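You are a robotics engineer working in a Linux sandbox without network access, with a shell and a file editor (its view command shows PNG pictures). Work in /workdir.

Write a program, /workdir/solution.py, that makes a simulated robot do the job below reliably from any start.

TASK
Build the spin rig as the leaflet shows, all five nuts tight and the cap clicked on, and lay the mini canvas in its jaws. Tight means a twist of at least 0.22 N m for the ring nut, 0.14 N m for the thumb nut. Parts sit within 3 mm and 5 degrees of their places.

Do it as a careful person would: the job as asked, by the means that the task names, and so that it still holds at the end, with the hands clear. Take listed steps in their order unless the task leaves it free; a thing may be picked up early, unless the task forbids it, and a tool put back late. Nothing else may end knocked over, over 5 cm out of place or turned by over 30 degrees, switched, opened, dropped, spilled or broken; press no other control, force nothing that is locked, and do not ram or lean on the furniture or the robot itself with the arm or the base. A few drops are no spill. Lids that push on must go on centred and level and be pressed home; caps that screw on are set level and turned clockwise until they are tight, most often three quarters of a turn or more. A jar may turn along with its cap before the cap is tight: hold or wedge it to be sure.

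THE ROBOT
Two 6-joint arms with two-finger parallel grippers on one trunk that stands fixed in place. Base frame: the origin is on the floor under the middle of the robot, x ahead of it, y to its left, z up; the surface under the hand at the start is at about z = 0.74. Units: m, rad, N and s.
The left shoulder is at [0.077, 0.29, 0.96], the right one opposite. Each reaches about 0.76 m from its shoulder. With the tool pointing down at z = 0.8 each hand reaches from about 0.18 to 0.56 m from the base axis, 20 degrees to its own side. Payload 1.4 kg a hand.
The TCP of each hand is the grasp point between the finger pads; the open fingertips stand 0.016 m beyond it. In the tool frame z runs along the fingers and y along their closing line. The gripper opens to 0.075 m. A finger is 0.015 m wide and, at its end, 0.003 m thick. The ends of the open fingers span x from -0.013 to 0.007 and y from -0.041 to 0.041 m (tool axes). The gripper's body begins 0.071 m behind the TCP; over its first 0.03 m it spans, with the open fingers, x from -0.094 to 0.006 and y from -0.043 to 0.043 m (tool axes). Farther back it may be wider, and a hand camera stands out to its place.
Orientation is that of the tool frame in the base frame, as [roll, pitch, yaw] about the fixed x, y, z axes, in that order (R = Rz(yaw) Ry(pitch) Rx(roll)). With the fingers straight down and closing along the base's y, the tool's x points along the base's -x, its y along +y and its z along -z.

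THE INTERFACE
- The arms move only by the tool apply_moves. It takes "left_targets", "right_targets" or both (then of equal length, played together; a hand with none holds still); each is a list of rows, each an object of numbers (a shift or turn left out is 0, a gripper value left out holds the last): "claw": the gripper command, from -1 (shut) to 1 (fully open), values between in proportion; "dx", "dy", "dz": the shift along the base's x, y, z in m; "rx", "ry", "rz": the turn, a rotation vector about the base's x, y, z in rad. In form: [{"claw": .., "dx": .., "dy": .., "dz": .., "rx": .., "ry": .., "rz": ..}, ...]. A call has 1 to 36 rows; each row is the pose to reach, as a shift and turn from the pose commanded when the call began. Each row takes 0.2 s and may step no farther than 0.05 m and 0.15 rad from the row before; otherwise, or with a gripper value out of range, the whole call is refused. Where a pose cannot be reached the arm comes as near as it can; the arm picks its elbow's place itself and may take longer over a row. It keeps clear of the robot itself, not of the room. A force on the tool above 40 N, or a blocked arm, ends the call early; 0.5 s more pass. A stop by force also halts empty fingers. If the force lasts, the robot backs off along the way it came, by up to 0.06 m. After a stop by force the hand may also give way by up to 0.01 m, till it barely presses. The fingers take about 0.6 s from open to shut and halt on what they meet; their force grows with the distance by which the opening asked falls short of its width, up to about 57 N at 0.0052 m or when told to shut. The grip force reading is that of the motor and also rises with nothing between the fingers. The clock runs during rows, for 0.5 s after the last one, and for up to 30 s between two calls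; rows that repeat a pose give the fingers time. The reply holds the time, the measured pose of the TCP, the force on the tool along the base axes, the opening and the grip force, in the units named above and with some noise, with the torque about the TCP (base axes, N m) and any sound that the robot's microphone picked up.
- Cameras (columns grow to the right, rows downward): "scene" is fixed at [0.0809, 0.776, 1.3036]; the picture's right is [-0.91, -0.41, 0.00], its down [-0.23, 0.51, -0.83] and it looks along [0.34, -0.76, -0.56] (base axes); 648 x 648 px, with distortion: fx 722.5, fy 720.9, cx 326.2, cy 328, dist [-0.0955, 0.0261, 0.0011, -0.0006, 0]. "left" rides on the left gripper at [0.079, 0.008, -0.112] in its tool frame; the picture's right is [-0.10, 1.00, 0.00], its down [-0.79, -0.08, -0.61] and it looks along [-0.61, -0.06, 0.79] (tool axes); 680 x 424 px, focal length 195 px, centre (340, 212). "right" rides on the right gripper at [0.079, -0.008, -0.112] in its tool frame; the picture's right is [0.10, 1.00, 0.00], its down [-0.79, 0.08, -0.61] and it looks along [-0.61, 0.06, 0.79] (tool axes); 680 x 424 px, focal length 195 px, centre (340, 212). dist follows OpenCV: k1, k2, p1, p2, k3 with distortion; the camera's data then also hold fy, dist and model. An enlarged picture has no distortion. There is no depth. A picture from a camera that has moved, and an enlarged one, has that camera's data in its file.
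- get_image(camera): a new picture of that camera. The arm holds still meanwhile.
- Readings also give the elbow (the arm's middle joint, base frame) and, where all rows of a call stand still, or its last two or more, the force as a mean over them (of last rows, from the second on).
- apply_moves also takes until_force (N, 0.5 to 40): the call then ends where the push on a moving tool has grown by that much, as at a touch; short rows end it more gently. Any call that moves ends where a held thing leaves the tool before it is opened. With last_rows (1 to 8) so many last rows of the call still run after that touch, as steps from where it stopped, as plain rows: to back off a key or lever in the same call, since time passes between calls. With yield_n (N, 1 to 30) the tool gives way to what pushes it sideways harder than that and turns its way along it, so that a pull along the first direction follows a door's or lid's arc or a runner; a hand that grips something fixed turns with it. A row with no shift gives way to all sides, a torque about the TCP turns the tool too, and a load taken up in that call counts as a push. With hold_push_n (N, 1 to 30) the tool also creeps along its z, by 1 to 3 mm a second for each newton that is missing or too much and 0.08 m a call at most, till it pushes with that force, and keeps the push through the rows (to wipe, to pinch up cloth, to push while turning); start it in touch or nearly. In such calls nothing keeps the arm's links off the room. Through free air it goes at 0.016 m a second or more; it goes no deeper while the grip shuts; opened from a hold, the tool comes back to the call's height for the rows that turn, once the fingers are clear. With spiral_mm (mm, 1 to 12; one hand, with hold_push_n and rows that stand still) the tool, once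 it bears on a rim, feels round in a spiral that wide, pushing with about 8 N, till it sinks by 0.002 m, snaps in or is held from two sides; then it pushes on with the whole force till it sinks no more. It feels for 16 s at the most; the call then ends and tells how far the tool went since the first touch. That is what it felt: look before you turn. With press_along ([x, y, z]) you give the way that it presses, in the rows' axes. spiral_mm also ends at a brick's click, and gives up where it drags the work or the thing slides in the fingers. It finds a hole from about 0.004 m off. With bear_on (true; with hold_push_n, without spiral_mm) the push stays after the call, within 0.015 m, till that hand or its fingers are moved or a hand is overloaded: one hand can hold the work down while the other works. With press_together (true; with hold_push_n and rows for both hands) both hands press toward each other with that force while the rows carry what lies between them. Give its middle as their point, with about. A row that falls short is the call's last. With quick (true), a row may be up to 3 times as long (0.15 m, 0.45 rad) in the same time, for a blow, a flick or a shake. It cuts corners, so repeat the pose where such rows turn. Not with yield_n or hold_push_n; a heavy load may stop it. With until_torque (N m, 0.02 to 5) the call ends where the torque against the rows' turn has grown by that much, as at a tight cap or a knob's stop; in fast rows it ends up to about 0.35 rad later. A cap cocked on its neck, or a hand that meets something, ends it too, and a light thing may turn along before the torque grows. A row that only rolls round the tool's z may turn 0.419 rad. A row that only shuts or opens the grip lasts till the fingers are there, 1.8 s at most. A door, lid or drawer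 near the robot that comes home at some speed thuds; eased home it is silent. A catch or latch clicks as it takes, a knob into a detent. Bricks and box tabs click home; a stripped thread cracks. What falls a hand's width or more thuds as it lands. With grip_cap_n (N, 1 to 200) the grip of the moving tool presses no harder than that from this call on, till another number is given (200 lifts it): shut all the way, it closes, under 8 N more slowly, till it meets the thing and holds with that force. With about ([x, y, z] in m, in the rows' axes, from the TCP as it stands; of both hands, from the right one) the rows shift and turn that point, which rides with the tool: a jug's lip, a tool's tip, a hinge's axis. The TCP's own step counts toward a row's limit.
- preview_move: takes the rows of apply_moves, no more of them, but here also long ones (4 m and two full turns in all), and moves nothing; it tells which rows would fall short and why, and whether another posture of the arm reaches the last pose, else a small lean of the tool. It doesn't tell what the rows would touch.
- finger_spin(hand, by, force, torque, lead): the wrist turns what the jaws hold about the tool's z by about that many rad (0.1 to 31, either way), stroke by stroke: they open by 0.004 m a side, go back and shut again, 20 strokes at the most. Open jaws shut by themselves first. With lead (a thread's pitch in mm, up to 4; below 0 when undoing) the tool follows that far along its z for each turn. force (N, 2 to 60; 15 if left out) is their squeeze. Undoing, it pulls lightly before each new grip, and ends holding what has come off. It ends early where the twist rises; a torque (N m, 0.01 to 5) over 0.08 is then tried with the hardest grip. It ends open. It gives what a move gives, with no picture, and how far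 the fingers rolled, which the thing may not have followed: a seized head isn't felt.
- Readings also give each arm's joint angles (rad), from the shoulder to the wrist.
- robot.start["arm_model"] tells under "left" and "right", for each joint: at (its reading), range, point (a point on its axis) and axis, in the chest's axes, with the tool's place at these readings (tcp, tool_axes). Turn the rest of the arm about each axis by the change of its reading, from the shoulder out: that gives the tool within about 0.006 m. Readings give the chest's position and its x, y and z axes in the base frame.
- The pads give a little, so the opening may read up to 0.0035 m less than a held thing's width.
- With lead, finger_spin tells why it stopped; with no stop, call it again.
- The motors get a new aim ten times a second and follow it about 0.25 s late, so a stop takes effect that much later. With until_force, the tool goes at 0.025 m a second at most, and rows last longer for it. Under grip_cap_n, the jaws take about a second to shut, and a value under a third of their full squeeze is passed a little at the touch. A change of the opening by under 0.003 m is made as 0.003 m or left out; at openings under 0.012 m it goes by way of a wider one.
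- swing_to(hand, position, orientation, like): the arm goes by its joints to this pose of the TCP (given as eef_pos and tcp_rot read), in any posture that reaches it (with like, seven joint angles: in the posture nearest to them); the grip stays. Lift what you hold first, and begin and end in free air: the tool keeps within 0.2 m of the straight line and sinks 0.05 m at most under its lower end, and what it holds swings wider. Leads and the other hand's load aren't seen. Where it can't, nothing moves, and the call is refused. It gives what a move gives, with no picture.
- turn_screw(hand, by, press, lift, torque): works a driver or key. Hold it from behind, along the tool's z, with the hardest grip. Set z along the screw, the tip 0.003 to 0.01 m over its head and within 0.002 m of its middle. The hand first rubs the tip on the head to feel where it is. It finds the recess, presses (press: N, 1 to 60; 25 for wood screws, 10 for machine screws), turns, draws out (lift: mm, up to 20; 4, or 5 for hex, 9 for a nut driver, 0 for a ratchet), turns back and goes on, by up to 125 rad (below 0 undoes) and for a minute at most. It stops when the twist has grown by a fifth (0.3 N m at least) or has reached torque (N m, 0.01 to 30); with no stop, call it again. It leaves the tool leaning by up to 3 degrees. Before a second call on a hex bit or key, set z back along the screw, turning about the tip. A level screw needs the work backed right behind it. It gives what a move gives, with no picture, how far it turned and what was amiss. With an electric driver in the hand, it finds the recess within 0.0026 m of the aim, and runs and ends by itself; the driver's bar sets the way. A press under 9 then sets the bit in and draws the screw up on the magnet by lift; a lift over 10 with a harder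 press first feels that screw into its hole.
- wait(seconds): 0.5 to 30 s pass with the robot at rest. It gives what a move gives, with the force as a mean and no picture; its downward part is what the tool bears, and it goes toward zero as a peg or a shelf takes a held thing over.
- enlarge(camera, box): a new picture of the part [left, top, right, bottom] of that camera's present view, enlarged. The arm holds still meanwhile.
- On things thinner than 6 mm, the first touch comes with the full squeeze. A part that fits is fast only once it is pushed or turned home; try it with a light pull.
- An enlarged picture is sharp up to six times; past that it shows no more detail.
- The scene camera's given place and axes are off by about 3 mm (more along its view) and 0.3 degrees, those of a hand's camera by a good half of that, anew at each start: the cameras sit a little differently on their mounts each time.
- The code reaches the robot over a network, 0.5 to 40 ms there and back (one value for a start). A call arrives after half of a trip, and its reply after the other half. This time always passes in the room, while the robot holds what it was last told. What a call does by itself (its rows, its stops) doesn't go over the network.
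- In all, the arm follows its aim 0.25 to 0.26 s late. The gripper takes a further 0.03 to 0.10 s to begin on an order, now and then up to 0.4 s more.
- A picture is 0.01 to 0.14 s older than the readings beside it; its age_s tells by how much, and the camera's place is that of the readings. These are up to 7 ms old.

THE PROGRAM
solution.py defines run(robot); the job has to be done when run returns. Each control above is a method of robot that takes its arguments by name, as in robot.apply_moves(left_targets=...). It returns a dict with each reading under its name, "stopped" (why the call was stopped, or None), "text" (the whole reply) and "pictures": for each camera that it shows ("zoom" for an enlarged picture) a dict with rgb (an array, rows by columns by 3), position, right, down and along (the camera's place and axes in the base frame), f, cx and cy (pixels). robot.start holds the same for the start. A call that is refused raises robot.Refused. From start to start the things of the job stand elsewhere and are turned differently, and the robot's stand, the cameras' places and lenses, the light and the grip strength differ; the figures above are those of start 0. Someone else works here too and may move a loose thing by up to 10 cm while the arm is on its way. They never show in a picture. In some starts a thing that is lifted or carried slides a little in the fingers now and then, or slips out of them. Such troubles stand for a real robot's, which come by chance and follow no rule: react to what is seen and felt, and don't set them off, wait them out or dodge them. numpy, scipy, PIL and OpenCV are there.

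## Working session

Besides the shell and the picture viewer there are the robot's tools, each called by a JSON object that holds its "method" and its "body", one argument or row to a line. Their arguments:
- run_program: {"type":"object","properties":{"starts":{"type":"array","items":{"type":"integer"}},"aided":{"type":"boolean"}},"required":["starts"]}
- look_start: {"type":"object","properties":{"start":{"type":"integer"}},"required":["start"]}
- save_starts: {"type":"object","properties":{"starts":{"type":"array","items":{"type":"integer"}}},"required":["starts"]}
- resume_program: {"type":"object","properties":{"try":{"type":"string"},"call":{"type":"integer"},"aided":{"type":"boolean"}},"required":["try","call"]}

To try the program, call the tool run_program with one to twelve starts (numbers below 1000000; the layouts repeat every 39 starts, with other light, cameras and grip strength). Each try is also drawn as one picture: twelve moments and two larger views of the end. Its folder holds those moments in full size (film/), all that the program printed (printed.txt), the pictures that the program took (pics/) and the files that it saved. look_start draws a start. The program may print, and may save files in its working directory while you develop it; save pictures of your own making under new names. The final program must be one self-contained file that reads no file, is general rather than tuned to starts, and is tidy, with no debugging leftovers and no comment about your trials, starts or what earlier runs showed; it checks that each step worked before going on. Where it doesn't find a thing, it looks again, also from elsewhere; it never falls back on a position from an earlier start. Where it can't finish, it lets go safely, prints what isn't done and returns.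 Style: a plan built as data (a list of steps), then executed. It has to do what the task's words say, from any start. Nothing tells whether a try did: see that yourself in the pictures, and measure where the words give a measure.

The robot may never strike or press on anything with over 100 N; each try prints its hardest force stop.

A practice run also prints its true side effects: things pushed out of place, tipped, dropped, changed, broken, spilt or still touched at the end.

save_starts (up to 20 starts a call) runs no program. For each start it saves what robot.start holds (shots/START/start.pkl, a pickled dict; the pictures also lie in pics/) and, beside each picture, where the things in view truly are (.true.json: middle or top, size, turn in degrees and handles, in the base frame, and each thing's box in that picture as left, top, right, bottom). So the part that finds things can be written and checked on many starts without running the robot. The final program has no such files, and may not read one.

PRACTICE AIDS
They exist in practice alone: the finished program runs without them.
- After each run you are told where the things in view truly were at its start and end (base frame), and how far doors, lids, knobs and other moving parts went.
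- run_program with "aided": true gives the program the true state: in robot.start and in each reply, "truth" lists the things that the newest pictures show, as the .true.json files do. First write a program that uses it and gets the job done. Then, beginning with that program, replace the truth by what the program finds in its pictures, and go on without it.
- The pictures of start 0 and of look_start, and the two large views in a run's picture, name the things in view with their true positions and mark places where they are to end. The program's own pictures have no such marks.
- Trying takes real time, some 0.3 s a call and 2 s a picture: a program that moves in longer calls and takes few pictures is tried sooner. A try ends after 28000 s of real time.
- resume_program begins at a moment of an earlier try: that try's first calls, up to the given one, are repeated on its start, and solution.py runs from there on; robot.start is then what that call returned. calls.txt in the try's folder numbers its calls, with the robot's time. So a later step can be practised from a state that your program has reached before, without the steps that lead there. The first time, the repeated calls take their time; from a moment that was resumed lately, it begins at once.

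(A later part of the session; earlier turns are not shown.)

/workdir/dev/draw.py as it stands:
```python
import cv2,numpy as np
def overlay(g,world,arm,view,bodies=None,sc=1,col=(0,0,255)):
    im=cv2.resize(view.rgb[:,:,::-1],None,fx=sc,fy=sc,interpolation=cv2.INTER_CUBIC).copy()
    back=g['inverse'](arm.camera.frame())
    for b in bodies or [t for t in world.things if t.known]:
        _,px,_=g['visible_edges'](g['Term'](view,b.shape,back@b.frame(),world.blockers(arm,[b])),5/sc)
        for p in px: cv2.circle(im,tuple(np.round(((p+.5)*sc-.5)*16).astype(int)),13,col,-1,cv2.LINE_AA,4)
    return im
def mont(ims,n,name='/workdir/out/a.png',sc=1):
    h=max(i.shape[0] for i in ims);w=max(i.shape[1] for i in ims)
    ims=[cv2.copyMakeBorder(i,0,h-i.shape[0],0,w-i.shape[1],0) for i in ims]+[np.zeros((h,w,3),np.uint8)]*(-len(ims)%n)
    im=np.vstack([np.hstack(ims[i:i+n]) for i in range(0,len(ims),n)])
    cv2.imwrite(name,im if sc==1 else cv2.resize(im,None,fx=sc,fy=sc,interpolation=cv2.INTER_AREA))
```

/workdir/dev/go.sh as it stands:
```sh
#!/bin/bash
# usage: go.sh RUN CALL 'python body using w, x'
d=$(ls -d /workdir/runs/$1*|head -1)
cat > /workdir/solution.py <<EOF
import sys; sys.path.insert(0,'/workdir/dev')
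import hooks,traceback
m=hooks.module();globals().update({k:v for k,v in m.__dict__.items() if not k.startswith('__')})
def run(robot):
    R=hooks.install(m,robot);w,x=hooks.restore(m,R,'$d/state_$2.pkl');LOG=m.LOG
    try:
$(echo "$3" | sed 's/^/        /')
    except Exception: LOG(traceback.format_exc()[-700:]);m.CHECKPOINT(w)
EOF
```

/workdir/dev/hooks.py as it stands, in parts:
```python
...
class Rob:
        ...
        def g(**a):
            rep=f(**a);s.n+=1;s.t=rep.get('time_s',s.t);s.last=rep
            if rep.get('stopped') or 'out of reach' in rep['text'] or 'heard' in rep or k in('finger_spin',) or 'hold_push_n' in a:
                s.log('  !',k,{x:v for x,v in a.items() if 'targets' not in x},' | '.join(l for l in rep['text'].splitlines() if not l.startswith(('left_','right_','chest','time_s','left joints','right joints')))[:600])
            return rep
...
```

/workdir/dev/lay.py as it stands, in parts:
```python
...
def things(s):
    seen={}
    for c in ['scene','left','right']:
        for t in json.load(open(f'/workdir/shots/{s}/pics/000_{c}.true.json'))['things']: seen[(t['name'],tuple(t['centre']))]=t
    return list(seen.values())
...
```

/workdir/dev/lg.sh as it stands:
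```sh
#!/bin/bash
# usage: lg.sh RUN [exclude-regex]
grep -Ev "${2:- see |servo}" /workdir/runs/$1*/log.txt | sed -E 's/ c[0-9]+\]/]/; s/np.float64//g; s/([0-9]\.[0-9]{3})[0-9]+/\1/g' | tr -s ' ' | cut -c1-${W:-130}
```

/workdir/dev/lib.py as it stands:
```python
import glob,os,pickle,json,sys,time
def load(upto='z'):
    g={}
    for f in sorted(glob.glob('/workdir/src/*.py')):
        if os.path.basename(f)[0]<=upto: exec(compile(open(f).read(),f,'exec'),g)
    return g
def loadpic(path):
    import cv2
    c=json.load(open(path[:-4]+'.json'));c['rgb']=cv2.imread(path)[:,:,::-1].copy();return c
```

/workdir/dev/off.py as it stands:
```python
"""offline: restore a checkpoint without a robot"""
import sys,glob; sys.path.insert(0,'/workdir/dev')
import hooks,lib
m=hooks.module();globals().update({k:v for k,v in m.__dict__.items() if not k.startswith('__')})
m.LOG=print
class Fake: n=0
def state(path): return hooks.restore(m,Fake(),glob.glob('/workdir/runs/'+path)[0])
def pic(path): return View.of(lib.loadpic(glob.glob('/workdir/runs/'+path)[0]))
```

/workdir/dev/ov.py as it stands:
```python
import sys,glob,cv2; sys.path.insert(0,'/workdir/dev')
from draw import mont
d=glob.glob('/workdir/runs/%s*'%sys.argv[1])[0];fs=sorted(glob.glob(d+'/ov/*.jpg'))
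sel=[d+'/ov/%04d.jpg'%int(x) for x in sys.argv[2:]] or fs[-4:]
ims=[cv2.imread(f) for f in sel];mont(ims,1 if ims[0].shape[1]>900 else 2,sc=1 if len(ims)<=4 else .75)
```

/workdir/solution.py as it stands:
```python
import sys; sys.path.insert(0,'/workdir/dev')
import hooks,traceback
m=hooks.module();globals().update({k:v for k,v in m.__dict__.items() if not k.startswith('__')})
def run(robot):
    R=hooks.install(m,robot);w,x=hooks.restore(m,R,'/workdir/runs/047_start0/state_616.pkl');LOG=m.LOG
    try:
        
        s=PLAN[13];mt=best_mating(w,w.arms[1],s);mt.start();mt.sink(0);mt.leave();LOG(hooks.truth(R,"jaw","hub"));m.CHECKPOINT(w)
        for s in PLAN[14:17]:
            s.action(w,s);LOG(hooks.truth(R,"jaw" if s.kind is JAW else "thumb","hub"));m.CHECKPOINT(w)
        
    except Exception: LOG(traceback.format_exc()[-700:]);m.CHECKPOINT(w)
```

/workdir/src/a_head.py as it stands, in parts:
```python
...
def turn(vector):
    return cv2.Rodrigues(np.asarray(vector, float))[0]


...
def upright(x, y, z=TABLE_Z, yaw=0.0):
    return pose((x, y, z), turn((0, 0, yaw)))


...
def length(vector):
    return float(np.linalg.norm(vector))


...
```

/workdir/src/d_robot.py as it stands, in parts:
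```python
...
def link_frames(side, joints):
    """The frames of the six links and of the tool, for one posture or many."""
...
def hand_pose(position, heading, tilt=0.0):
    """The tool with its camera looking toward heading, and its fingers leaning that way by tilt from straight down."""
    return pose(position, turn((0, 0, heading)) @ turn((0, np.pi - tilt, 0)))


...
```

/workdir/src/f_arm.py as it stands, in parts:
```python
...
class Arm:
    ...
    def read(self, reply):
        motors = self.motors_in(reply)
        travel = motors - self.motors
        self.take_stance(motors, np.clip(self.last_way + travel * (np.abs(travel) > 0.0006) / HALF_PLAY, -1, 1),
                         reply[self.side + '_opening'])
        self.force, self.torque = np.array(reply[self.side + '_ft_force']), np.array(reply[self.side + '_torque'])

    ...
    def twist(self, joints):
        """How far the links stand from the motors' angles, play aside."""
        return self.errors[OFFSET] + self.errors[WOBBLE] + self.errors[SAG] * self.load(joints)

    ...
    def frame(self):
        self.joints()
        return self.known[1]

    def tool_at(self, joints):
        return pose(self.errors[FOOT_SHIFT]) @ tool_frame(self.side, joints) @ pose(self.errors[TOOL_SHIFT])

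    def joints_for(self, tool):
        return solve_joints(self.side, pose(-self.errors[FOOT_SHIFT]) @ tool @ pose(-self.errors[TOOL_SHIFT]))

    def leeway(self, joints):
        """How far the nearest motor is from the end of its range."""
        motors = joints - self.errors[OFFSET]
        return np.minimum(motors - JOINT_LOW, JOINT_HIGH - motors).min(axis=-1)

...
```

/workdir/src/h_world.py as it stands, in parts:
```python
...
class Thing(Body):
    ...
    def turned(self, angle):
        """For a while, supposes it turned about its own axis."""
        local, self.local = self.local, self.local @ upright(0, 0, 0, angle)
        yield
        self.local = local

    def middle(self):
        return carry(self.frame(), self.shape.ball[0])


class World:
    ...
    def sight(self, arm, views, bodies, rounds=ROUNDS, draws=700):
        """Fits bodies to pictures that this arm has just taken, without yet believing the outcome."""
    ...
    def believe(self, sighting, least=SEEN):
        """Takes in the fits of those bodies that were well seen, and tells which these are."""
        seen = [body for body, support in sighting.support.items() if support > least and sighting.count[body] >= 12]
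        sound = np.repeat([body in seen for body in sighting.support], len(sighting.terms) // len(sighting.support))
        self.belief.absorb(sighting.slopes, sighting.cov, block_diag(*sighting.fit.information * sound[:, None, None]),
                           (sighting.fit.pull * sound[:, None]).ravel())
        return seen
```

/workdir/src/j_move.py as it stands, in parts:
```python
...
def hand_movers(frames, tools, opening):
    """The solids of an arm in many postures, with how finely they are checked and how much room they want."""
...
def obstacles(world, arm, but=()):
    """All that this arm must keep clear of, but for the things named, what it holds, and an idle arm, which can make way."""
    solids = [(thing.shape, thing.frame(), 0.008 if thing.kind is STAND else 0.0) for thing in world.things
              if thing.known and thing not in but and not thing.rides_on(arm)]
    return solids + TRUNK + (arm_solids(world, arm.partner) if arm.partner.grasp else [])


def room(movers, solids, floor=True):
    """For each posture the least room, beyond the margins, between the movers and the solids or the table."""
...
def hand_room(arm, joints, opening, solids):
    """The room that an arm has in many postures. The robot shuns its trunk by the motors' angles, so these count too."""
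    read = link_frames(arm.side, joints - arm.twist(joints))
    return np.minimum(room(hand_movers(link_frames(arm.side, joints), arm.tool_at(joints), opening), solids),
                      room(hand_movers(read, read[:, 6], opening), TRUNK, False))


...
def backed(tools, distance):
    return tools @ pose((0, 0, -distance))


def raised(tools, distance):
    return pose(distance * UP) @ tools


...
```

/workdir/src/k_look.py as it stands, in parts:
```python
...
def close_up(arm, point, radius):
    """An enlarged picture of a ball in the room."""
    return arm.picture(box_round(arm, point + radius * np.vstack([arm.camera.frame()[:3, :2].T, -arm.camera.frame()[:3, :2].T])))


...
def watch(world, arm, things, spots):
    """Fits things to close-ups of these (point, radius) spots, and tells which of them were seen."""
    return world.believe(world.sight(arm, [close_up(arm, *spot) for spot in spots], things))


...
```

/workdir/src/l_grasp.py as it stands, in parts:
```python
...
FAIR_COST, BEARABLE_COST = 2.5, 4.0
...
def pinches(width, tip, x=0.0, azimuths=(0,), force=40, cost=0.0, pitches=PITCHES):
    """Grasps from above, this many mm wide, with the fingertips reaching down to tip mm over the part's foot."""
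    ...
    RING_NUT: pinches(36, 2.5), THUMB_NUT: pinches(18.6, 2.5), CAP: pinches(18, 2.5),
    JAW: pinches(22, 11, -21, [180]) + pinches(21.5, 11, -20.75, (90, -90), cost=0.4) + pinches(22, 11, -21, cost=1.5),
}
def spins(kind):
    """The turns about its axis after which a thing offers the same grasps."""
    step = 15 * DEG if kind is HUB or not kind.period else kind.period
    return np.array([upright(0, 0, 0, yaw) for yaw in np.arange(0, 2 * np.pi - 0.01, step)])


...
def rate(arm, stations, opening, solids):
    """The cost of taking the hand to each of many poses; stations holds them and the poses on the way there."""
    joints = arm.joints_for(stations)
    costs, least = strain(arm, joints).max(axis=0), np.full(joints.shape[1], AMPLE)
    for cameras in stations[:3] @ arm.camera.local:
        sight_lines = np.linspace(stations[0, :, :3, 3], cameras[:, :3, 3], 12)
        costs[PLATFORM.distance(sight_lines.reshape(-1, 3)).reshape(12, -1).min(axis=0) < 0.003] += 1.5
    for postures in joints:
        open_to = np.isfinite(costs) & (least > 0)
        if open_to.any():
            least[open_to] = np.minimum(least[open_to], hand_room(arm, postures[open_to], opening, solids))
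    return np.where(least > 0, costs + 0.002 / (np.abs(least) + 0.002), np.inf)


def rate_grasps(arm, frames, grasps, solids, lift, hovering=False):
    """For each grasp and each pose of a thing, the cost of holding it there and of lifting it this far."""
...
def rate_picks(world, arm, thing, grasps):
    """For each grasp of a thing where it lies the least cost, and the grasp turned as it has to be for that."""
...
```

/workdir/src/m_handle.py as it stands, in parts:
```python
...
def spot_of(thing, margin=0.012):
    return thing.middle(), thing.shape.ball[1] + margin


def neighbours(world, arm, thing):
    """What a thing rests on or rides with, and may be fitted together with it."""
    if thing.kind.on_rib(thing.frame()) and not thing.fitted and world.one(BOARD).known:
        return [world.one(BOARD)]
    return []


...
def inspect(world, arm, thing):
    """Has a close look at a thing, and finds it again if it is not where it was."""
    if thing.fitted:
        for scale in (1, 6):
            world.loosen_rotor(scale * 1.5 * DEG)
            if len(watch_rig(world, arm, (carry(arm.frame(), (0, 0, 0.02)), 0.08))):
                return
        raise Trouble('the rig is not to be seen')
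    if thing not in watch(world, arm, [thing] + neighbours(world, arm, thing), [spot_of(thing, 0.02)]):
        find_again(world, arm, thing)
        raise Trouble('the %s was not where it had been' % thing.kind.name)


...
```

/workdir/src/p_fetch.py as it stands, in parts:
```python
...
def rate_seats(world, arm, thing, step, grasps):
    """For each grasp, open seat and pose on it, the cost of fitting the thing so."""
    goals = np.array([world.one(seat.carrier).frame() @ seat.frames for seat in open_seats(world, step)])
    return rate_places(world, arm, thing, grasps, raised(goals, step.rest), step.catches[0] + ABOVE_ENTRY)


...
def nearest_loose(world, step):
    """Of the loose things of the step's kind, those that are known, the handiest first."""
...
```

```bash
cd /workdir && W=260 dev/lg.sh 048
```

```text
[616 0s] place cost 0.361
[619 874s] miss [-0.9 -0.4 28.6 -0.2 -0.3 0.1]
[621 876s] miss [ 1.3 2. 19.8 0.2 -0.3 -0.2]
[623 877s] miss [-0.5 -0.7 19.9 -0.2 0.3 -0. ]
[624 879s] sank 12.4 [-0.1 -0.5 10.9 0.1 0. -0. ]
[625 881s] sank 0.4 [ 0.5 0.6 1.2 0.1 0.1 -0. ]
[626 882s] sank -2.0 [-0.7 1.2 -1.5 0.2 -0.1 0.1]
[629 885s] SITS jaw True [ 0.1 0.3 -0. 0. -0.1 0.3]
[629 885s] TRUE rig hub [349. 44. 806.] yaw 75.0 tilt 0; canvas jaw [327. -46. 824.] yaw -103.0 tilt 0; canvas jaw [198. -91. 760.] yaw -177.0 tilt 0; canvas jaw [498. -43. 760.] yaw -104.0 tilt 0; canvas jaw [259. 67. 824.] yaw 165.0 tilt 0
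[629 885s] SAVED 629
[629 885s] direct 2.882
[629 885s] approach jaw right cost 2.88 0
[661 956s] y", line 89, in close_in
 ~~~~~^^^^^^^^^^^^^^^^^^^^^^^^^^^^^^^^^^^^^^^^^^^^^^^^^^^^^^^^^^^^^^^^^^^^^^^^^^^^^^^^^^
 observe()
 ~~~~~~~^^
 File "/workdir/src/m_handle.py", line 89, in <lambda>
 ~~~~~~~^^^^^^^^^^^^^^^^^^^
 File "/workdir/src/m_handle.py", line 61, in inspect
 raise Trouble('the %s was not where it had been' % thing.kind.name)
sol.Trouble: the jaw was not where it had been

[661 956s] SAVED 661
```

```bash
cd /workdir && grep -E ' see |servo' runs/048*/log.txt | sed -n '8,18p' | cut -c1-170; ls runs/048*/ov | tr '\n' ' '; python dev/ov.py 048 $(ls runs/048*/ov | sed 's/.jpg//' | awk '$1>629' | head -4)
```

```text
[631 899s c8]   see r jaw:0.91/133:2.2 bar:0.93/115:2.3 bar:0.94/66:2.3 board:0.79/71:2.3 base:1.00/41:2.6 canvas:0.97/58:3.5 nut:0.82/28:2.7 nut:0.77/30:4.6
[632 899s c9]   see r jaw:0.74/117:0.5
[636 903s c9]   see r jaw:0.00/0:0.0
[637 903s c9]   see r jaw:0.93/151:0.9 bar:0.95/75:1.0 bar:0.86/87:1.0 canvas:0.85/62:1.4 base:0.96/46:1.1 nut:0.77/30:1.4 nut:0.74/27:1.5
[639 910s c10]   see l bar:0.91/137:0.8 bar:0.82/117:0.8 canvas:0.62/133:1.2 base:0.92/64:0.9 jaw:0.76/41:1.2 jaw:0.82/60:0.7 jaw:0.88/40:0.8 hub:0.62/8:0.8
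[641 914s c10]   see l bar:0.80/153:0.5 bar:0.89/132:0.4 base:0.92/61:0.4 hub:0.62/13:0.4 canvas:0.87/120:0.8 jaw:0.85/97:0.3 jaw:0.77/56:0.7 sleeve:0.80/5:0.4
[643 917s c11]   see l bar:0.83/147:1.2 bar:0.80/154:1.2 base:0.95/55:1.3 hub:0.54/13:1.2 jaw:0.83/98:1.1 jaw:0.79/68:1.3 jaw:0.74/34:1.6 sleeve:0.89/9:1.3
[645 919s c11]   see l bar:0.86/185:1.1 bar:0.93/144:1.1 base:0.95/57:1.2 hub:0.50/24:1.1 canvas:0.95/82:0.9 sleeve:1.00/8:1.1 jaw:0.86/42:1.3 washer:0.71/35:1.0
[647 923s c11]   see l bar:0.75/110:0.4 base:0.95/63:0.7 bar:0.81/78:0.4 canvas:0.84/93:0.8 jaw:0.72/74:0.4 hub:0.64/11:0.4 jaw:0.84/38:0.4 sleeve:1.00/6:0.5
[650 932s c11]   see r bar:0.87/217:0.9 bar:0.96/143:0.8 board:0.88/216:1.3 base:1.00/59:1.0 canvas:0.97/154:1.2 hub:0.72/18:0.9 jaw:0.88/90:0.8 jaw:0.92/88:0.8
[652 939s c12]   see r board:0.90/196:2.0 bar:0.91/94:1.9 jaw:0.83/94:1.8 bar:0.68/37:1.9 base:0.98/49:2.1 jaw:0.78/55:1.7 canvas:0.96/46:2.6 jaw:0.85/39:2.0
0618.jpg 0619.jpg 0621.jpg 0623.jpg 0629.jpg 0631.jpg 0632.jpg 0636.jpg 0637.jpg 0639.jpg 0641.jpg 0643.jpg 0645.jpg 0647.jpg 0650.jpg 0652.jpg 0654.jpg 0656.jpg 0658.jpg 0660.jpg 
```

View /workdir/out/a.png

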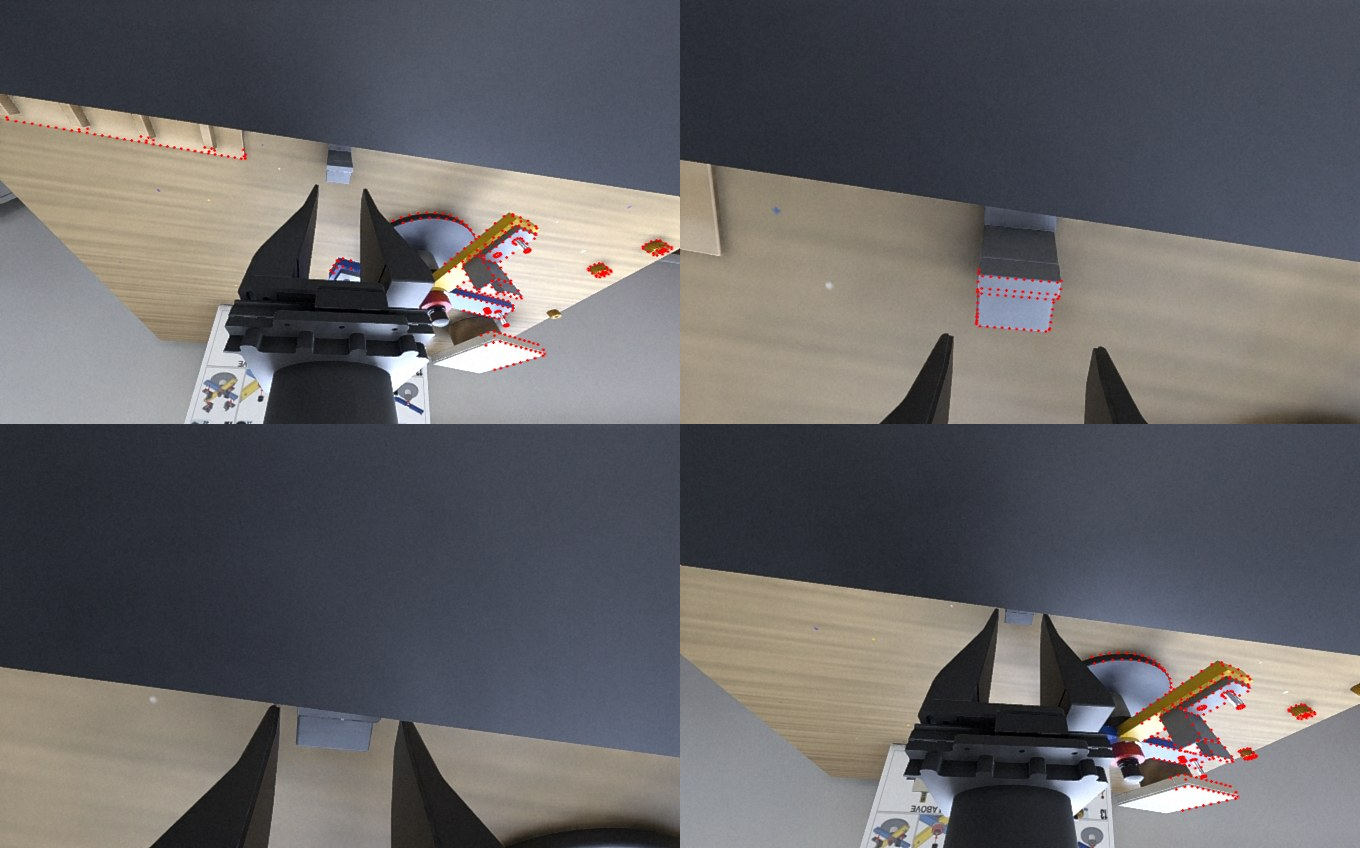

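```bash
cd /workdir && python - <<'E'
p='src/l_grasp.py';s=open(p).read()
s=s.replace("pinches(22, 11, -21, cost=1.5)","pinches(22, 11, -21, cost=0.7)")
s=s.replace(".min(axis=0) < 0.003] += 1.5",".min(axis=0) < 0.008] += BEARABLE_COST")
open(p,'w').write(s)
p='src/m_handle.py';s=open(p).read()
s=s.replace("""    if thing not in watch(world, arm, [thing] + neighbours(world, arm, thing), [spot_of(thing, 0.02)]):
""","""    sighting = world.sight(arm, [close_up(arm, *spot_of(thing, 0.02))], [thing] + neighbours(world, arm, thing))
    if thing not in world.believe(sighting) and sighting.count[thing] >= 30:
""")
open(p,'w').write(s)
p='dev/go.sh';s=open(p).read()
s=s.replace("LOG(traceback.format_exc()[-700:])","LOG(hooks.tb())")
open(p,'w').write(s)
open('dev/hooks.py','a').write('''def tb():
    import traceback
    t,e,b=sys.exc_info();return 'EXC %r @ '%e+' '.join('%s:%d'%(f.name,f.lineno) for f in traceback.extract_tb(b)[1:])
''')
E
dev/go.sh 048 629 '
for s in PLAN[14:18]:
    s.action(w,s);LOG(hooks.truth(R,"jaw" if s.kind is JAW else "thumb","hub"));m.CHECKPOINT(w)
'
```

```text
(no output)
```

{"method": "resume_program", "body": {
  "try": "048_start0",
  "call": 629,
  "aided": true
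}}

```text
start 0: the program ran to its end; ended at 1000 s after 71 calls; force stops 0; side effects: none; picture: runs/049_start0/film.png
truly, at the start (base frame, m): round rig base middle [0.348, 0.043, 0.786], turned -86.0 degrees; bearing washer middle [0.2, -0.21, 0.754], turned 88.0 degrees; bearing washer middle [0.182, -0.314, 0.754], turned 91.0 degrees; ball cage middle [0.198, -0.262, 0.755], turned 88.0 degrees; splash sleeve middle [0.475, -0.167, 0.757], turned -113.0 degrees; bronze bush middle [0.322, -0.219, 0.759], turned -28.0 degrees; rig hub middle [0.364, -0.298, 0.76], turned -64.0 degrees; lower cross bar middle [0.298, 0.187, 0.753], turned -5.0 degrees; upper cross bar middle [0.357, 0.268, 0.753], turned 5.0 degrees; wide clamp washer middle [0.194, -0.368, 0.754], turned 88.0 degrees; canvas jaw middle [0.354, -0.099, 0.76], turned -158.0 degrees; canvas jaw middle [0.198, -0.091, 0.76], turned -177.0 degrees; canvas jaw middle [0.498, -0.043, 0.76], turned -104.0 degrees; canvas jaw middle [0.327, -0.42, 0.76], turned 8.0 degrees; mini canvas middle [0.57, 0.267, 0.795], turned -110.0 degrees; ring nut middle [0.478, -0.4, 0.746], turned 48.0 degrees
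truly, at the end (base frame, m): round rig base middle [0.348, 0.043, 0.786], turned -86.0 degrees; splash sleeve middle [0.348, 0.044, 0.768], turned -53.0 degrees; rig hub middle [0.348, 0.043, 0.806], turned 77.0 degrees; lower cross bar middle [0.348, 0.043, 0.807], turned -102.0 degrees; upper cross bar middle [0.348, 0.043, 0.807], turned -13.0 degrees; wide clamp washer middle [0.348, 0.043, 0.806], turned 93.0 degrees; canvas jaw middle [0.329, -0.047, 0.824], turned -102.0 degrees; canvas jaw middle [0.367, 0.133, 0.824], turned 79.0 degrees; canvas jaw middle [0.438, 0.021, 0.824], turned -15.0 degrees; canvas jaw middle [0.259, 0.065, 0.824], turned 167.0 degrees; mini canvas middle [0.57, 0.267, 0.795], turned -110.0 degrees; ring nut middle [0.348, 0.043, 0.814], turned 150.0 degrees; spindle cap middle [0.348, 0.043, 0.832], turned 113.0 degrees; thumb nut middle [0.278, 0.369, 0.745], turned 96.0 degrees; thumb nut middle [0.173, 0.01, 0.745], turned -97.0 degrees; thumb nut middle [0.335, 0.341, 0.745], turned -101.0 degrees
```

```bash
cd /workdir && W=260 dev/lg.sh 049 ' see |servo|miss|twist'
```

```text
[629 0s] direct 8.836
[629 0s] staged 10.717
[629 0s] approach jaw left cost 8.84 0
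[635 912s] approach jaw left cost 2.46 12
[639 919s] approach jaw left cost 8.83 0
[650 932s] shut 21.1 of 22.0
[652 934s] in hand [ 0. -0.1 -2.1 0.1 -1.2 -0.5]
[652 934s] place cost 0.305
[661 947s] SAVED 661
[662 949s] sank 12.4 [ 0.2 -0.4 13. 0. -0.1 -0.1]
[663 951s] sank 7.0 [-0.6 -0.2 5.8 0.2 0.1 -0.1]
[665 953s] sank 0.4 [-0.4 -0.8 1.6 0. 0. -0.1]
[666 954s] sank -2.0 [-0.3 -0.8 1.2 0.1 0.1 -0.1]
[669 957s] SITS jaw True [-0.2 -0.4 0.1 -0.1 -0. 0.9]
[669 957s] TRUE rig hub [349. 43. 806.] yaw 75.0 tilt 0; canvas jaw [327. -46. 824.] yaw -103.0 tilt 0; canvas jaw [370. 132. 824.] yaw 77.0 tilt 0; canvas jaw [498. -43. 760.] yaw -104.0 tilt 0; canvas jaw [259. 67. 824.] yaw 165.0 tilt 0
[669 957s] SAVED 669
[669 957s] direct 1.417
[669 957s] approach jaw right cost 1.42 13
[684 979s] shut 21.3 of 21.5
[686 981s] in hand [ 2. -0. -0.2 -0.3 -0. -0.2]
[686 981s] place cost 0.267
[692 990s] SAVED 692
[693 992s] sank 12.4 [ 0. 1.2 14.4 0.1 -0. 0.1]
[694 994s] sank 7.0 [ 0.2 1. 7.4 0.2 -0.1 0. ]
[696 996s] sank 0.4 [ 0.6 -0.2 0.8 -0. 0.1 -0.2]
[697 997s] sank -2.0 [ 1.2 1. 0.8 0.2 -0.1 -0.2]
[700 1000s] SITS jaw True [ 0.4 0.1 0. -0.1 0.5 -1.4]
[700 1000s] TRUE rig hub [348. 43. 806.] yaw 77.0 tilt 0; canvas jaw [329. -47. 824.] yaw -102.0 tilt 0; canvas jaw [367. 133. 824.] yaw 79.0 tilt 0; canvas jaw [438. 21. 824.] yaw -15.0 tilt 0; canvas jaw [259. 65. 824.] yaw 167.0 tilt 0
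[700 1000s] SAVED 700
[700 1000s] direct None
[700 1000s] staged None
[700 1000s] EXC Trouble('the thumb nut cannot be brought to its seat') @ slip_on:12 bring:5 prepare:114
[700 1000s] SAVED 700
```

```bash
cd /workdir && cat > /tmp/t.py <<'E'
import sys; sys.path.insert(0,'/workdir/dev')
from off import *
w,x=state('049*/state_700.pkl')
s=PLAN[16]
for t in nearest_loose(w,s):
    print(t.middle()*1000,[np.array([c.cost for c in rate_picks(w,a,t,GRASPS[t.kind])]) for a in w.arms])
t=nearest_loose(w,s)[0]
a=w.arms[0]
c=rate_seats(w,a,t,s,GRASPS[t.kind]);print(c.min(axis=2))
goals=raised(w.one(s.seats[1].carrier).frame()@s.seats[1].frames,s.rest)
tools=goals@GRASPS[t.kind][0].tool
for gapw in (.006,.004,.003):
  print(hand_room(a,a.joints_for(tools),.0186+2*gapw,obstacles(w,a,[t]))*1000)
w,x=state('048*/state_629.pkl')
t=nearest_loose(w,PLAN[14])[0];print(t.middle()*1000)
for a in w.arms: print(np.array([c.cost for c in rate_picks(w,a,t,GRASPS[t.kind])]).reshape(4,-1))
E
python /tmp/t.py
```

```text
[177.5  10.7 746. ] [array([inf, inf, inf, inf, inf, inf, inf, inf, inf, inf]), array([inf, inf, inf, inf, inf, inf, inf, inf, inf, inf])]
[342.3 342.1 746. ] [array([0.6, 0.7, 0.7, 0.8, 0.8, 1. , 0.9, 1.1, 1.2, inf]), array([inf, inf, inf, inf, inf, inf, inf, inf, inf, inf])]
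[284.7 370.2 746. ] [array([0.6, 0.7, 0.6, 0.9, 0.8, 1.1, 0.9, 1.2, 1.3, inf]), array([inf, inf, inf, inf, inf, inf, inf, inf, inf, inf])]
[484.2 392.4 746. ] [array([0.6, 0.7, 0.8, 0.8, 0.9, 0.9, 1. , 1. , 1.1, inf]), array([inf, inf, inf, inf, inf, inf, inf, inf, inf, inf])]
[[0.3 0.4 0.7 0.4]
 [0.3 0.3 0.4 0.3]
 [0.3 0.4 0.6 0.3]
 [0.3 0.3 0.3 0.3]
 [0.3 0.4 0.6 0.5]
 [0.3 0.3 0.3 0.3]
 [0.3 0.4 0.6 0.6]
 [0.3 0.4 0.4 0.3]
 [0.3 0.4 0.4 0.3]
 [0.3 inf 0.5 0.3]]
[ 4.1  1.3 -0.5 -0.6 -0.5  2.1  4.7  4.2  4.7  6.9  7.   7.   7.   7.   7.   6.8  4.7  4.2  4.6  2.  -0.6 -0.6 -0.5  1.6]
[ 3.1  1.3 -0.5 -0.5 -0.1  3.2  6.4  5.5  6.3  7.   7.   7.   7.   7.   7.   7.   6.4  5.5  6.4  3.3 -0.4 -0.5 -0.5  1.7]
[ 3.1  1.5 -0.5 -0.5  0.4  4.1  6.8  6.5  6.9  7.   7.   7.   7.   7.   7.   7.   6.8  6.5  6.9  3.9  0.1 -0.5 -0.5  1.4]
[200.9 -91.3 760.3]
[[8.6 inf inf inf inf inf inf inf inf inf]
 [inf inf inf inf inf inf inf inf inf inf]
 [inf inf inf inf inf inf inf inf inf inf]
 [inf inf inf inf inf inf inf inf inf inf]]
[[8.7 inf inf inf inf inf inf inf inf inf]
 [inf inf inf inf inf inf inf inf inf inf]
 [inf inf inf inf inf inf inf inf inf inf]
 [inf inf inf inf inf inf inf inf inf inf]]
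```

```bash
cd /workdir && cat > /tmp/t.py <<'E'
import sys; sys.path.insert(0,'/workdir/dev')
from off import *
np.set_printoptions(precision=0)
w,x=state('049*/state_700.pkl')
s=PLAN[16]
t=nearest_loose(w,s)[0]
print([ (a.errors[FOOT_SHIFT]*1000,a.errors[TOOL_SHIFT]*1000,a.errors[OFFSET]*1000) for a in w.arms], w.one(BASE).frame()[:3,3]*1000)
f=upright(*t.frame()[:2,3])
for a in w.arms:
  for p in (0,-10,-20,-30,-40):
    tools=np.array([f@g.tool for g in pinches(18.6,2.5,0,range(-60,61,15),pitches=[p])])
    j=a.joints_for(tools);o=.0306
    rd=link_frames(a.side,j-a.twist(j))
    print(a.side,p,'lee',a.leeway(j)*100,'\n   trunk',1000*room(hand_movers(link_frames(a.side,j),a.tool_at(j),o),TRUNK),'read',1000*room(hand_movers(rd,rd[:,6],o),TRUNK,False),'things',1000*room(hand_movers(link_frames(a.side,j),a.tool_at(j),o),obstacles(w,a)[:-2],False))
E
python /tmp/t.py; grep -h "out of reach" runs/*/log.txt | cut -c1-420 | tail -5
```

```text
[(array([1., 1., 1.]), array([-1.,  0., -0.]), array([ -6.,  -2.,  -9., -12.,  -4.,  26.])), (array([1., 1., 0.]), array([-1., -0., -2.]), array([-19.,  -5.,   2., -12., -45., -70.]))] [352.  43. 740.]
left 0 lee [ 97.  97.  99. 100.  97.  72.  46.  19.  -8.] 
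   trunk [-34. -31. -21.  -9.  -2.  -9. -21. -31. -38.] read [-34. -33. -23. -11.  -5. -13. -25. -34. -37.] things [ 6.  6.  6.  6. -5. -3. -2. -2. -4.]
left -10 lee [72. 74. 78. 83. 91. 81. 56. 29.  0.] 
   trunk [-33. -23. -11.  -2.   3.  -2. -11. -23. -33.] read [-35. -25. -13.  -4.   3.  -3. -14. -26. -34.] things [ 6.  6.  6.  6. -7. -7. -7. -7. -7.]
left -20 lee [47. 50. 56. 66. 77. 91. 66. 38.  8.] 
   trunk [-27. -14.  -3.   3.   3.   3.  -3. -14. -27.] read [-29. -16.  -2.   4.   7.   2.  -4. -17. -29.] things [ 6.  6.  6. -1. -2. -7. -7. -8. -8.]
left -30 lee [21. 26. 34. 46. 62. 80. 76. 48. 16.] 
   trunk [-21.  -7.   3.   3.   3.   3.   3.  -7. -21.] read [-23.  -8.   1.   7.  10.   6.   1. -10. -24.] things [ 6.  6. -2. -4. -8. -2. -7. -6. -8.]
left -40 lee [-7. -1. 11. 26. 44. 67. 87. 57. 22.] 
   trunk [-16.  -4.  -4.  -4.  -4.  -4.  -4.  -4. -16.] read [-18.  -2.   5.  10.  13.  10.   6.  -2. -18.] things [  6.  -2. -10. -11.  -4.  -3.  -4. -14.  -8.]
right 0 lee [-16.  12.  38.  64.  89.  96.  95.  93.  93.] 
   trunk [-34. -31. -21.  -9.  -2.  -9. -21. -31. -38.] read [-38. -35. -26. -16.  -4. -13. -25. -35. -36.] things [ 6.  6.  6.  6. -5. -3. -2. -2. -4.]
right -10 lee [-8. 21. 48. 73. 87. 80. 74. 69. 67.] 
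   trunk [-33. -23. -11.  -2.   3.  -2. -11. -23. -33.] read [-34. -26. -16.  -4.   2.  -3. -15. -28. -36.] things [ 6.  6.  6.  6. -7. -7. -7. -7. -7.]
right -20 lee [-1. 29. 57. 82. 74. 62. 52. 45. 41.] 
   trunk [-27. -14.  -3.   3.   3.   3.  -3. -14. -27.] read [-28. -19.  -6.   2.   7.   2.  -6. -20. -33.] things [ 6.  6.  6.  5. -8. -7. -7. -8. -8.]
right -30 lee [ 5. 37. 66. 79. 59. 42. 29. 19. 13.] 
   trunk [-21.  -7.   3.   3.   3.   3.   3.  -7. -21.] read [-24. -11.   0.   6.  10.   6.  -1. -14. -28.] things [ 6. -4. -6. -3. -6. -3. -8. -8. -8.]
right -40 lee [ 10.  46.  77.  66.  42.  21.   4. -10. -19.] 
   trunk [-16.  -4.  -4.  -4.  -4.  -4.  -4.  -4. -16.] read [-18.  -5.   5.  10.  12.   9.   3.  -7. -23.] things [  6.  -3.  -6.  -9. -10.  -8. -12.  -4.  -8.]
[35 71s c1]   ! apply_moves {} right hand out of reach, approached as far as the arm can: row 8 (row 8: the arm would meet the robot's body; short by 0.013 m and 0.035 rad) | right joints allow a turn about the tool's z of: [0.873, -1.047]
```

```bash
cd /workdir && cat > /tmp/t.py <<'E'
import sys; sys.path.insert(0,'/workdir/dev')
from lay import *
print(things(0)[0])
for s in range(20):
    T=things(s);b=[t for t in T if t['name']=='round rig base'][0];c=np.array(b['centre'][:2]);o=[];xs=[]
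    for t in T:
        if t['name']=='round rig base': continue
        h=np.array(t['size'][:2])/2;R=turn((0,0,t['yaw']*DEG))[:2,:2];p=R.T@(c-t['centre'][:2])
        rnd=not any(k in t['name'] for k in('bar','jaw','canvas'))
        o.append((length(p)-h[0] if rnd else length(np.maximum(np.abs(p)-h,0)),t['name'].split()[-1]));xs.append((t['centre'][0]-(h[0] if rnd else np.abs(R[0])@h),t['name'].split()[-1]))
    cv=[t for t in T if t['name']=='mini canvas']
    print(s,'base %.3f %.2f'%tuple(c),'reach %.2f %.2f'%tuple(np.hypot(c[0]-.06,c[1]-y) for y in(.3,-.3)),'near %.3f %s'%min(o),'minx %.3f %s'%min(xs),'canvas',cv and ('%.2f %.2f %d d=%.3f reach %.2f'%(*cv[0]['centre'][:2],cv[0]['yaw']%90,min(d for d,n in o if n=='canvas'),min(np.hypot(cv[0]['centre'][0]-.06,cv[0]['centre'][1]-y) for y in(.3,-.3)))))
E
python /tmp/t.py
```

```text
{'name': 'round rig base', 'centre': [0.348, 0.043, 0.786], 'size': [0.16, 0.16, 0.092], 'yaw': -86.0, 'tilt': 0, 'foot_top_z': [0.74, 0.832], 'box': [371, 113, 457, 196]}
0 base 0.348 0.04 reach 0.39 0.45 near 0.124 jaw minx 0.166 jaw canvas 0.57 0.27 70 d=0.219 reach 0.51
1 base 0.328 0.18 reach 0.29 0.55 near 0.128 jaw minx 0.115 bar canvas 0.50 0.56 15 d=0.311 reach 0.51
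2 base 0.438 0.12 reach 0.42 0.57 near 0.140 jaw minx 0.188 bar canvas 0.58 0.46 37 d=0.266 reach 0.55
3 base 0.354 0.13 reach 0.34 0.52 near 0.110 jaw minx 0.143 bar canvas 0.39 0.50 27 d=0.272 reach 0.38
4 base 0.411 -0.05 reach 0.50 0.43 near 0.109 jaw minx 0.234 bar canvas 0.61 0.29 21 d=0.292 reach 0.56
5 base 0.451 -0.12 reach 0.58 0.43 near 0.106 jaw minx 0.179 washer canvas 0.62 0.22 6 d=0.286 reach 0.57
6 base 0.288 0.15 reach 0.27 0.51 near 0.112 bush minx 0.117 bar canvas 0.48 0.52 48 d=0.327 reach 0.47
7 base 0.340 0.02 reach 0.40 0.43 near 0.141 jaw minx 0.185 cage canvas 0.60 0.29 50 d=0.299 reach 0.54
8 base 0.413 0.11 reach 0.40 0.54 near 0.106 jaw minx 0.203 bar canvas 0.61 0.45 79 d=0.306 reach 0.57
9 base 0.392 -0.09 reach 0.51 0.40 near 0.135 nut minx 0.193 washer canvas 0.76 0.14 16 d=0.341 reach 0.72
10 base 0.327 0.12 reach 0.32 0.50 near 0.122 bar minx 0.200 washer canvas 0.57 0.44 29 d=0.303 reach 0.53
11 base 0.427 0.13 reach 0.40 0.57 near 0.124 bar minx 0.232 bar canvas 0.57 0.43 9 d=0.230 reach 0.53
12 base 0.385 0.05 reach 0.41 0.48 near 0.141 bar minx 0.240 bar canvas 0.63 0.30 20 d=0.253 reach 0.57
13 base 0.372 0.09 reach 0.38 0.50 near 0.102 bar minx 0.196 bar canvas 0.57 0.35 12 d=0.227 reach 0.51
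14 base 0.479 0.04 reach 0.49 0.54 near 0.105 jaw minx 0.227 washer canvas 0.75 0.32 76 d=0.286 reach 0.69
15 base 0.426 0.12 reach 0.41 0.56 near 0.102 sleeve minx 0.268 bar canvas 0.66 0.42 25 d=0.281 reach 0.61
16 base 0.492 -0.13 reach 0.61 0.47 near 0.118 bush minx 0.206 washer canvas 0.67 0.20 69 d=0.290 reach 0.61
17 base 0.438 0.04 reach 0.46 0.51 near 0.112 jaw minx 0.219 bar canvas 0.59 0.37 86 d=0.270 reach 0.54
18 base 0.421 0.11 reach 0.41 0.54 near 0.126 jaw minx 0.201 bar canvas 0.59 0.41 6 d=0.245 reach 0.54
19 base 0.368 -0.05 reach 0.47 0.40 near 0.138 washer minx 0.257 bar canvas 0.66 0.33 40 d=0.395 reach 0.60
```

```bash
cd /workdir && cat > /tmp/t.py <<'E'
import sys; sys.path.insert(0,'/workdir/dev')
from lay import things
from off import *
np.set_printoptions(precision=1)
w,x=state('049*/state_700.pkl')
def corner_grips(slopes):
    G=[]
    for sl in slopes:
      for heading in range(-60,61,15):
        for flip in (90,-90):
            tool=hand_pose((-.052,-.052,.008),(45+heading)*DEG,(90-sl)*DEG)@upright(0,0,0,flip*DEG)
            G.append(Grasp(backed(tool,.004),.016,15,0,0))
    return G
for a in w.arms: a.errors[:]=0;a.known=None
for t in w.things:
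    if not t.fitted and t.kind not in(CANVAS,RISER): t.known=False
cv,ri,base,hub=[w.one(k) for k in(CANVAS,RISER,BASE,HUB)]
for s in range(20):
    T=things(s);b=[t for t in T if t['name']=='round rig base'][0];c=[t for t in T if t['name']=='mini canvas'][0]
    base.local=upright(*b['centre'][:2]);cv.local=upright(*c['centre'][:2],.787,c['yaw']*DEG);ri.local=upright(*c['centre'][:2])
    o=[]
    for a in w.arms:
        G=corner_grips((0,4,8))
        pk=rate_grasps(a,cv.frame()@spins(CANVAS),G,obstacles(w,a,[cv]),.05).min(axis=1).reshape(3,-1)
        pl=[]
        for ang in range(0,90,15):
            with hub.turned(ang*DEG):
                pl.append(rate_grasps(a,hub.frame()@upright(0,0,.046)@spins(CANVAS),G,obstacles(w,a,[cv]),.03).min(axis=1))
        pl=np.min(pl,axis=0).reshape(3,-1)
        o+=[a.side[0],pk.min(axis=1),pl.min(axis=1),'both %.1f'%(pk[0]+pl[0]).min()]
    print(s,*o)
E
python /tmp/t.py
```

```text
0 l [0.9 0.5 0.3] [inf 0.5 0.2] both inf r [inf inf inf] [inf 0.4 0.3] both inf
1 l [1.  0.5 0.3] [inf 0.7 0.3] both inf r [inf inf inf] [0.3 0.3 0.2] both inf
2 l [1.3 0.5 0.3] [0.9 0.4 0.2] both inf r [inf inf inf] [0.3 0.3 0.2] both inf
3 l [inf inf inf] [0.5 0.6 0.3] both inf r [inf inf inf] [0.5 0.2 0.2] both inf
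4 l [1.1 0.5 0.3] [0.3 0.3 0.2] both inf r [inf inf 1.1] [inf 0.4 0.3] both inf
5 l [1.  0.4 0.3] [0.3 0.2 0.2] both 1.5 r [inf 0.4 0.4] [inf 0.3 0.3] both inf
6 l [inf 0.7 0.3] [1.  0.6 0.5] both inf r [inf inf inf] [0.4 0.3 0.2] both inf
7 l [1.  0.4 0.3] [0.9 0.4 0.3] both inf r [inf inf inf] [inf 0.4 0.3] both inf
8 l [inf 0.4 0.3] [0.8 0.4 0.3] both inf r [inf inf inf] [0.3 0.3 0.2] both inf
9 l [1.6 0.4 0.3] [0.3 0.2 0.2] both inf r [inf inf inf] [inf 0.7 0.3] both inf
10 l [inf 0.5 0.3] [0.5 0.4 0.3] both inf r [inf inf inf] [0.6 0.3 0.2] both inf
11 l [1.2 0.5 0.3] [inf 0.4 0.2] both inf r [inf inf inf] [0.3 0.3 0.2] both inf
12 l [inf 0.4 0.3] [inf 0.3 0.2] both inf r [inf inf inf] [0.6 0.4 0.2] both inf
13 l [inf 0.5 0.3] [inf 0.4 0.3] both inf r [inf inf inf] [0.5 0.3 0.2] both inf
14 l [inf 0.4 0.3] [0.3 0.3 0.2] both inf r [inf inf inf] [0.3 0.2 0.2] both inf
15 l [1.2 0.4 0.3] [0.9 0.5 0.2] both inf r [inf inf inf] [0.3 0.3 0.2] both inf
16 l [1.2 0.4 0.3] [0.3 0.2 0.2] both 1.8 r [inf 0.4 0.3] [0.7 0.3 0.2] both inf
17 l [1.  0.4 0.3] [0.7 0.3 0.2] both inf r [inf inf inf] [0.6 0.3 0.2] both inf
18 l [1.4 0.4 0.3] [0.8 0.4 0.3] both inf r [inf inf inf] [0.3 0.3 0.2] both inf
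19 l [1.2 0.4 0.3] [0.5 0.3 0.2] both inf r [inf inf inf] [inf 0.4 0.3] both inf
```

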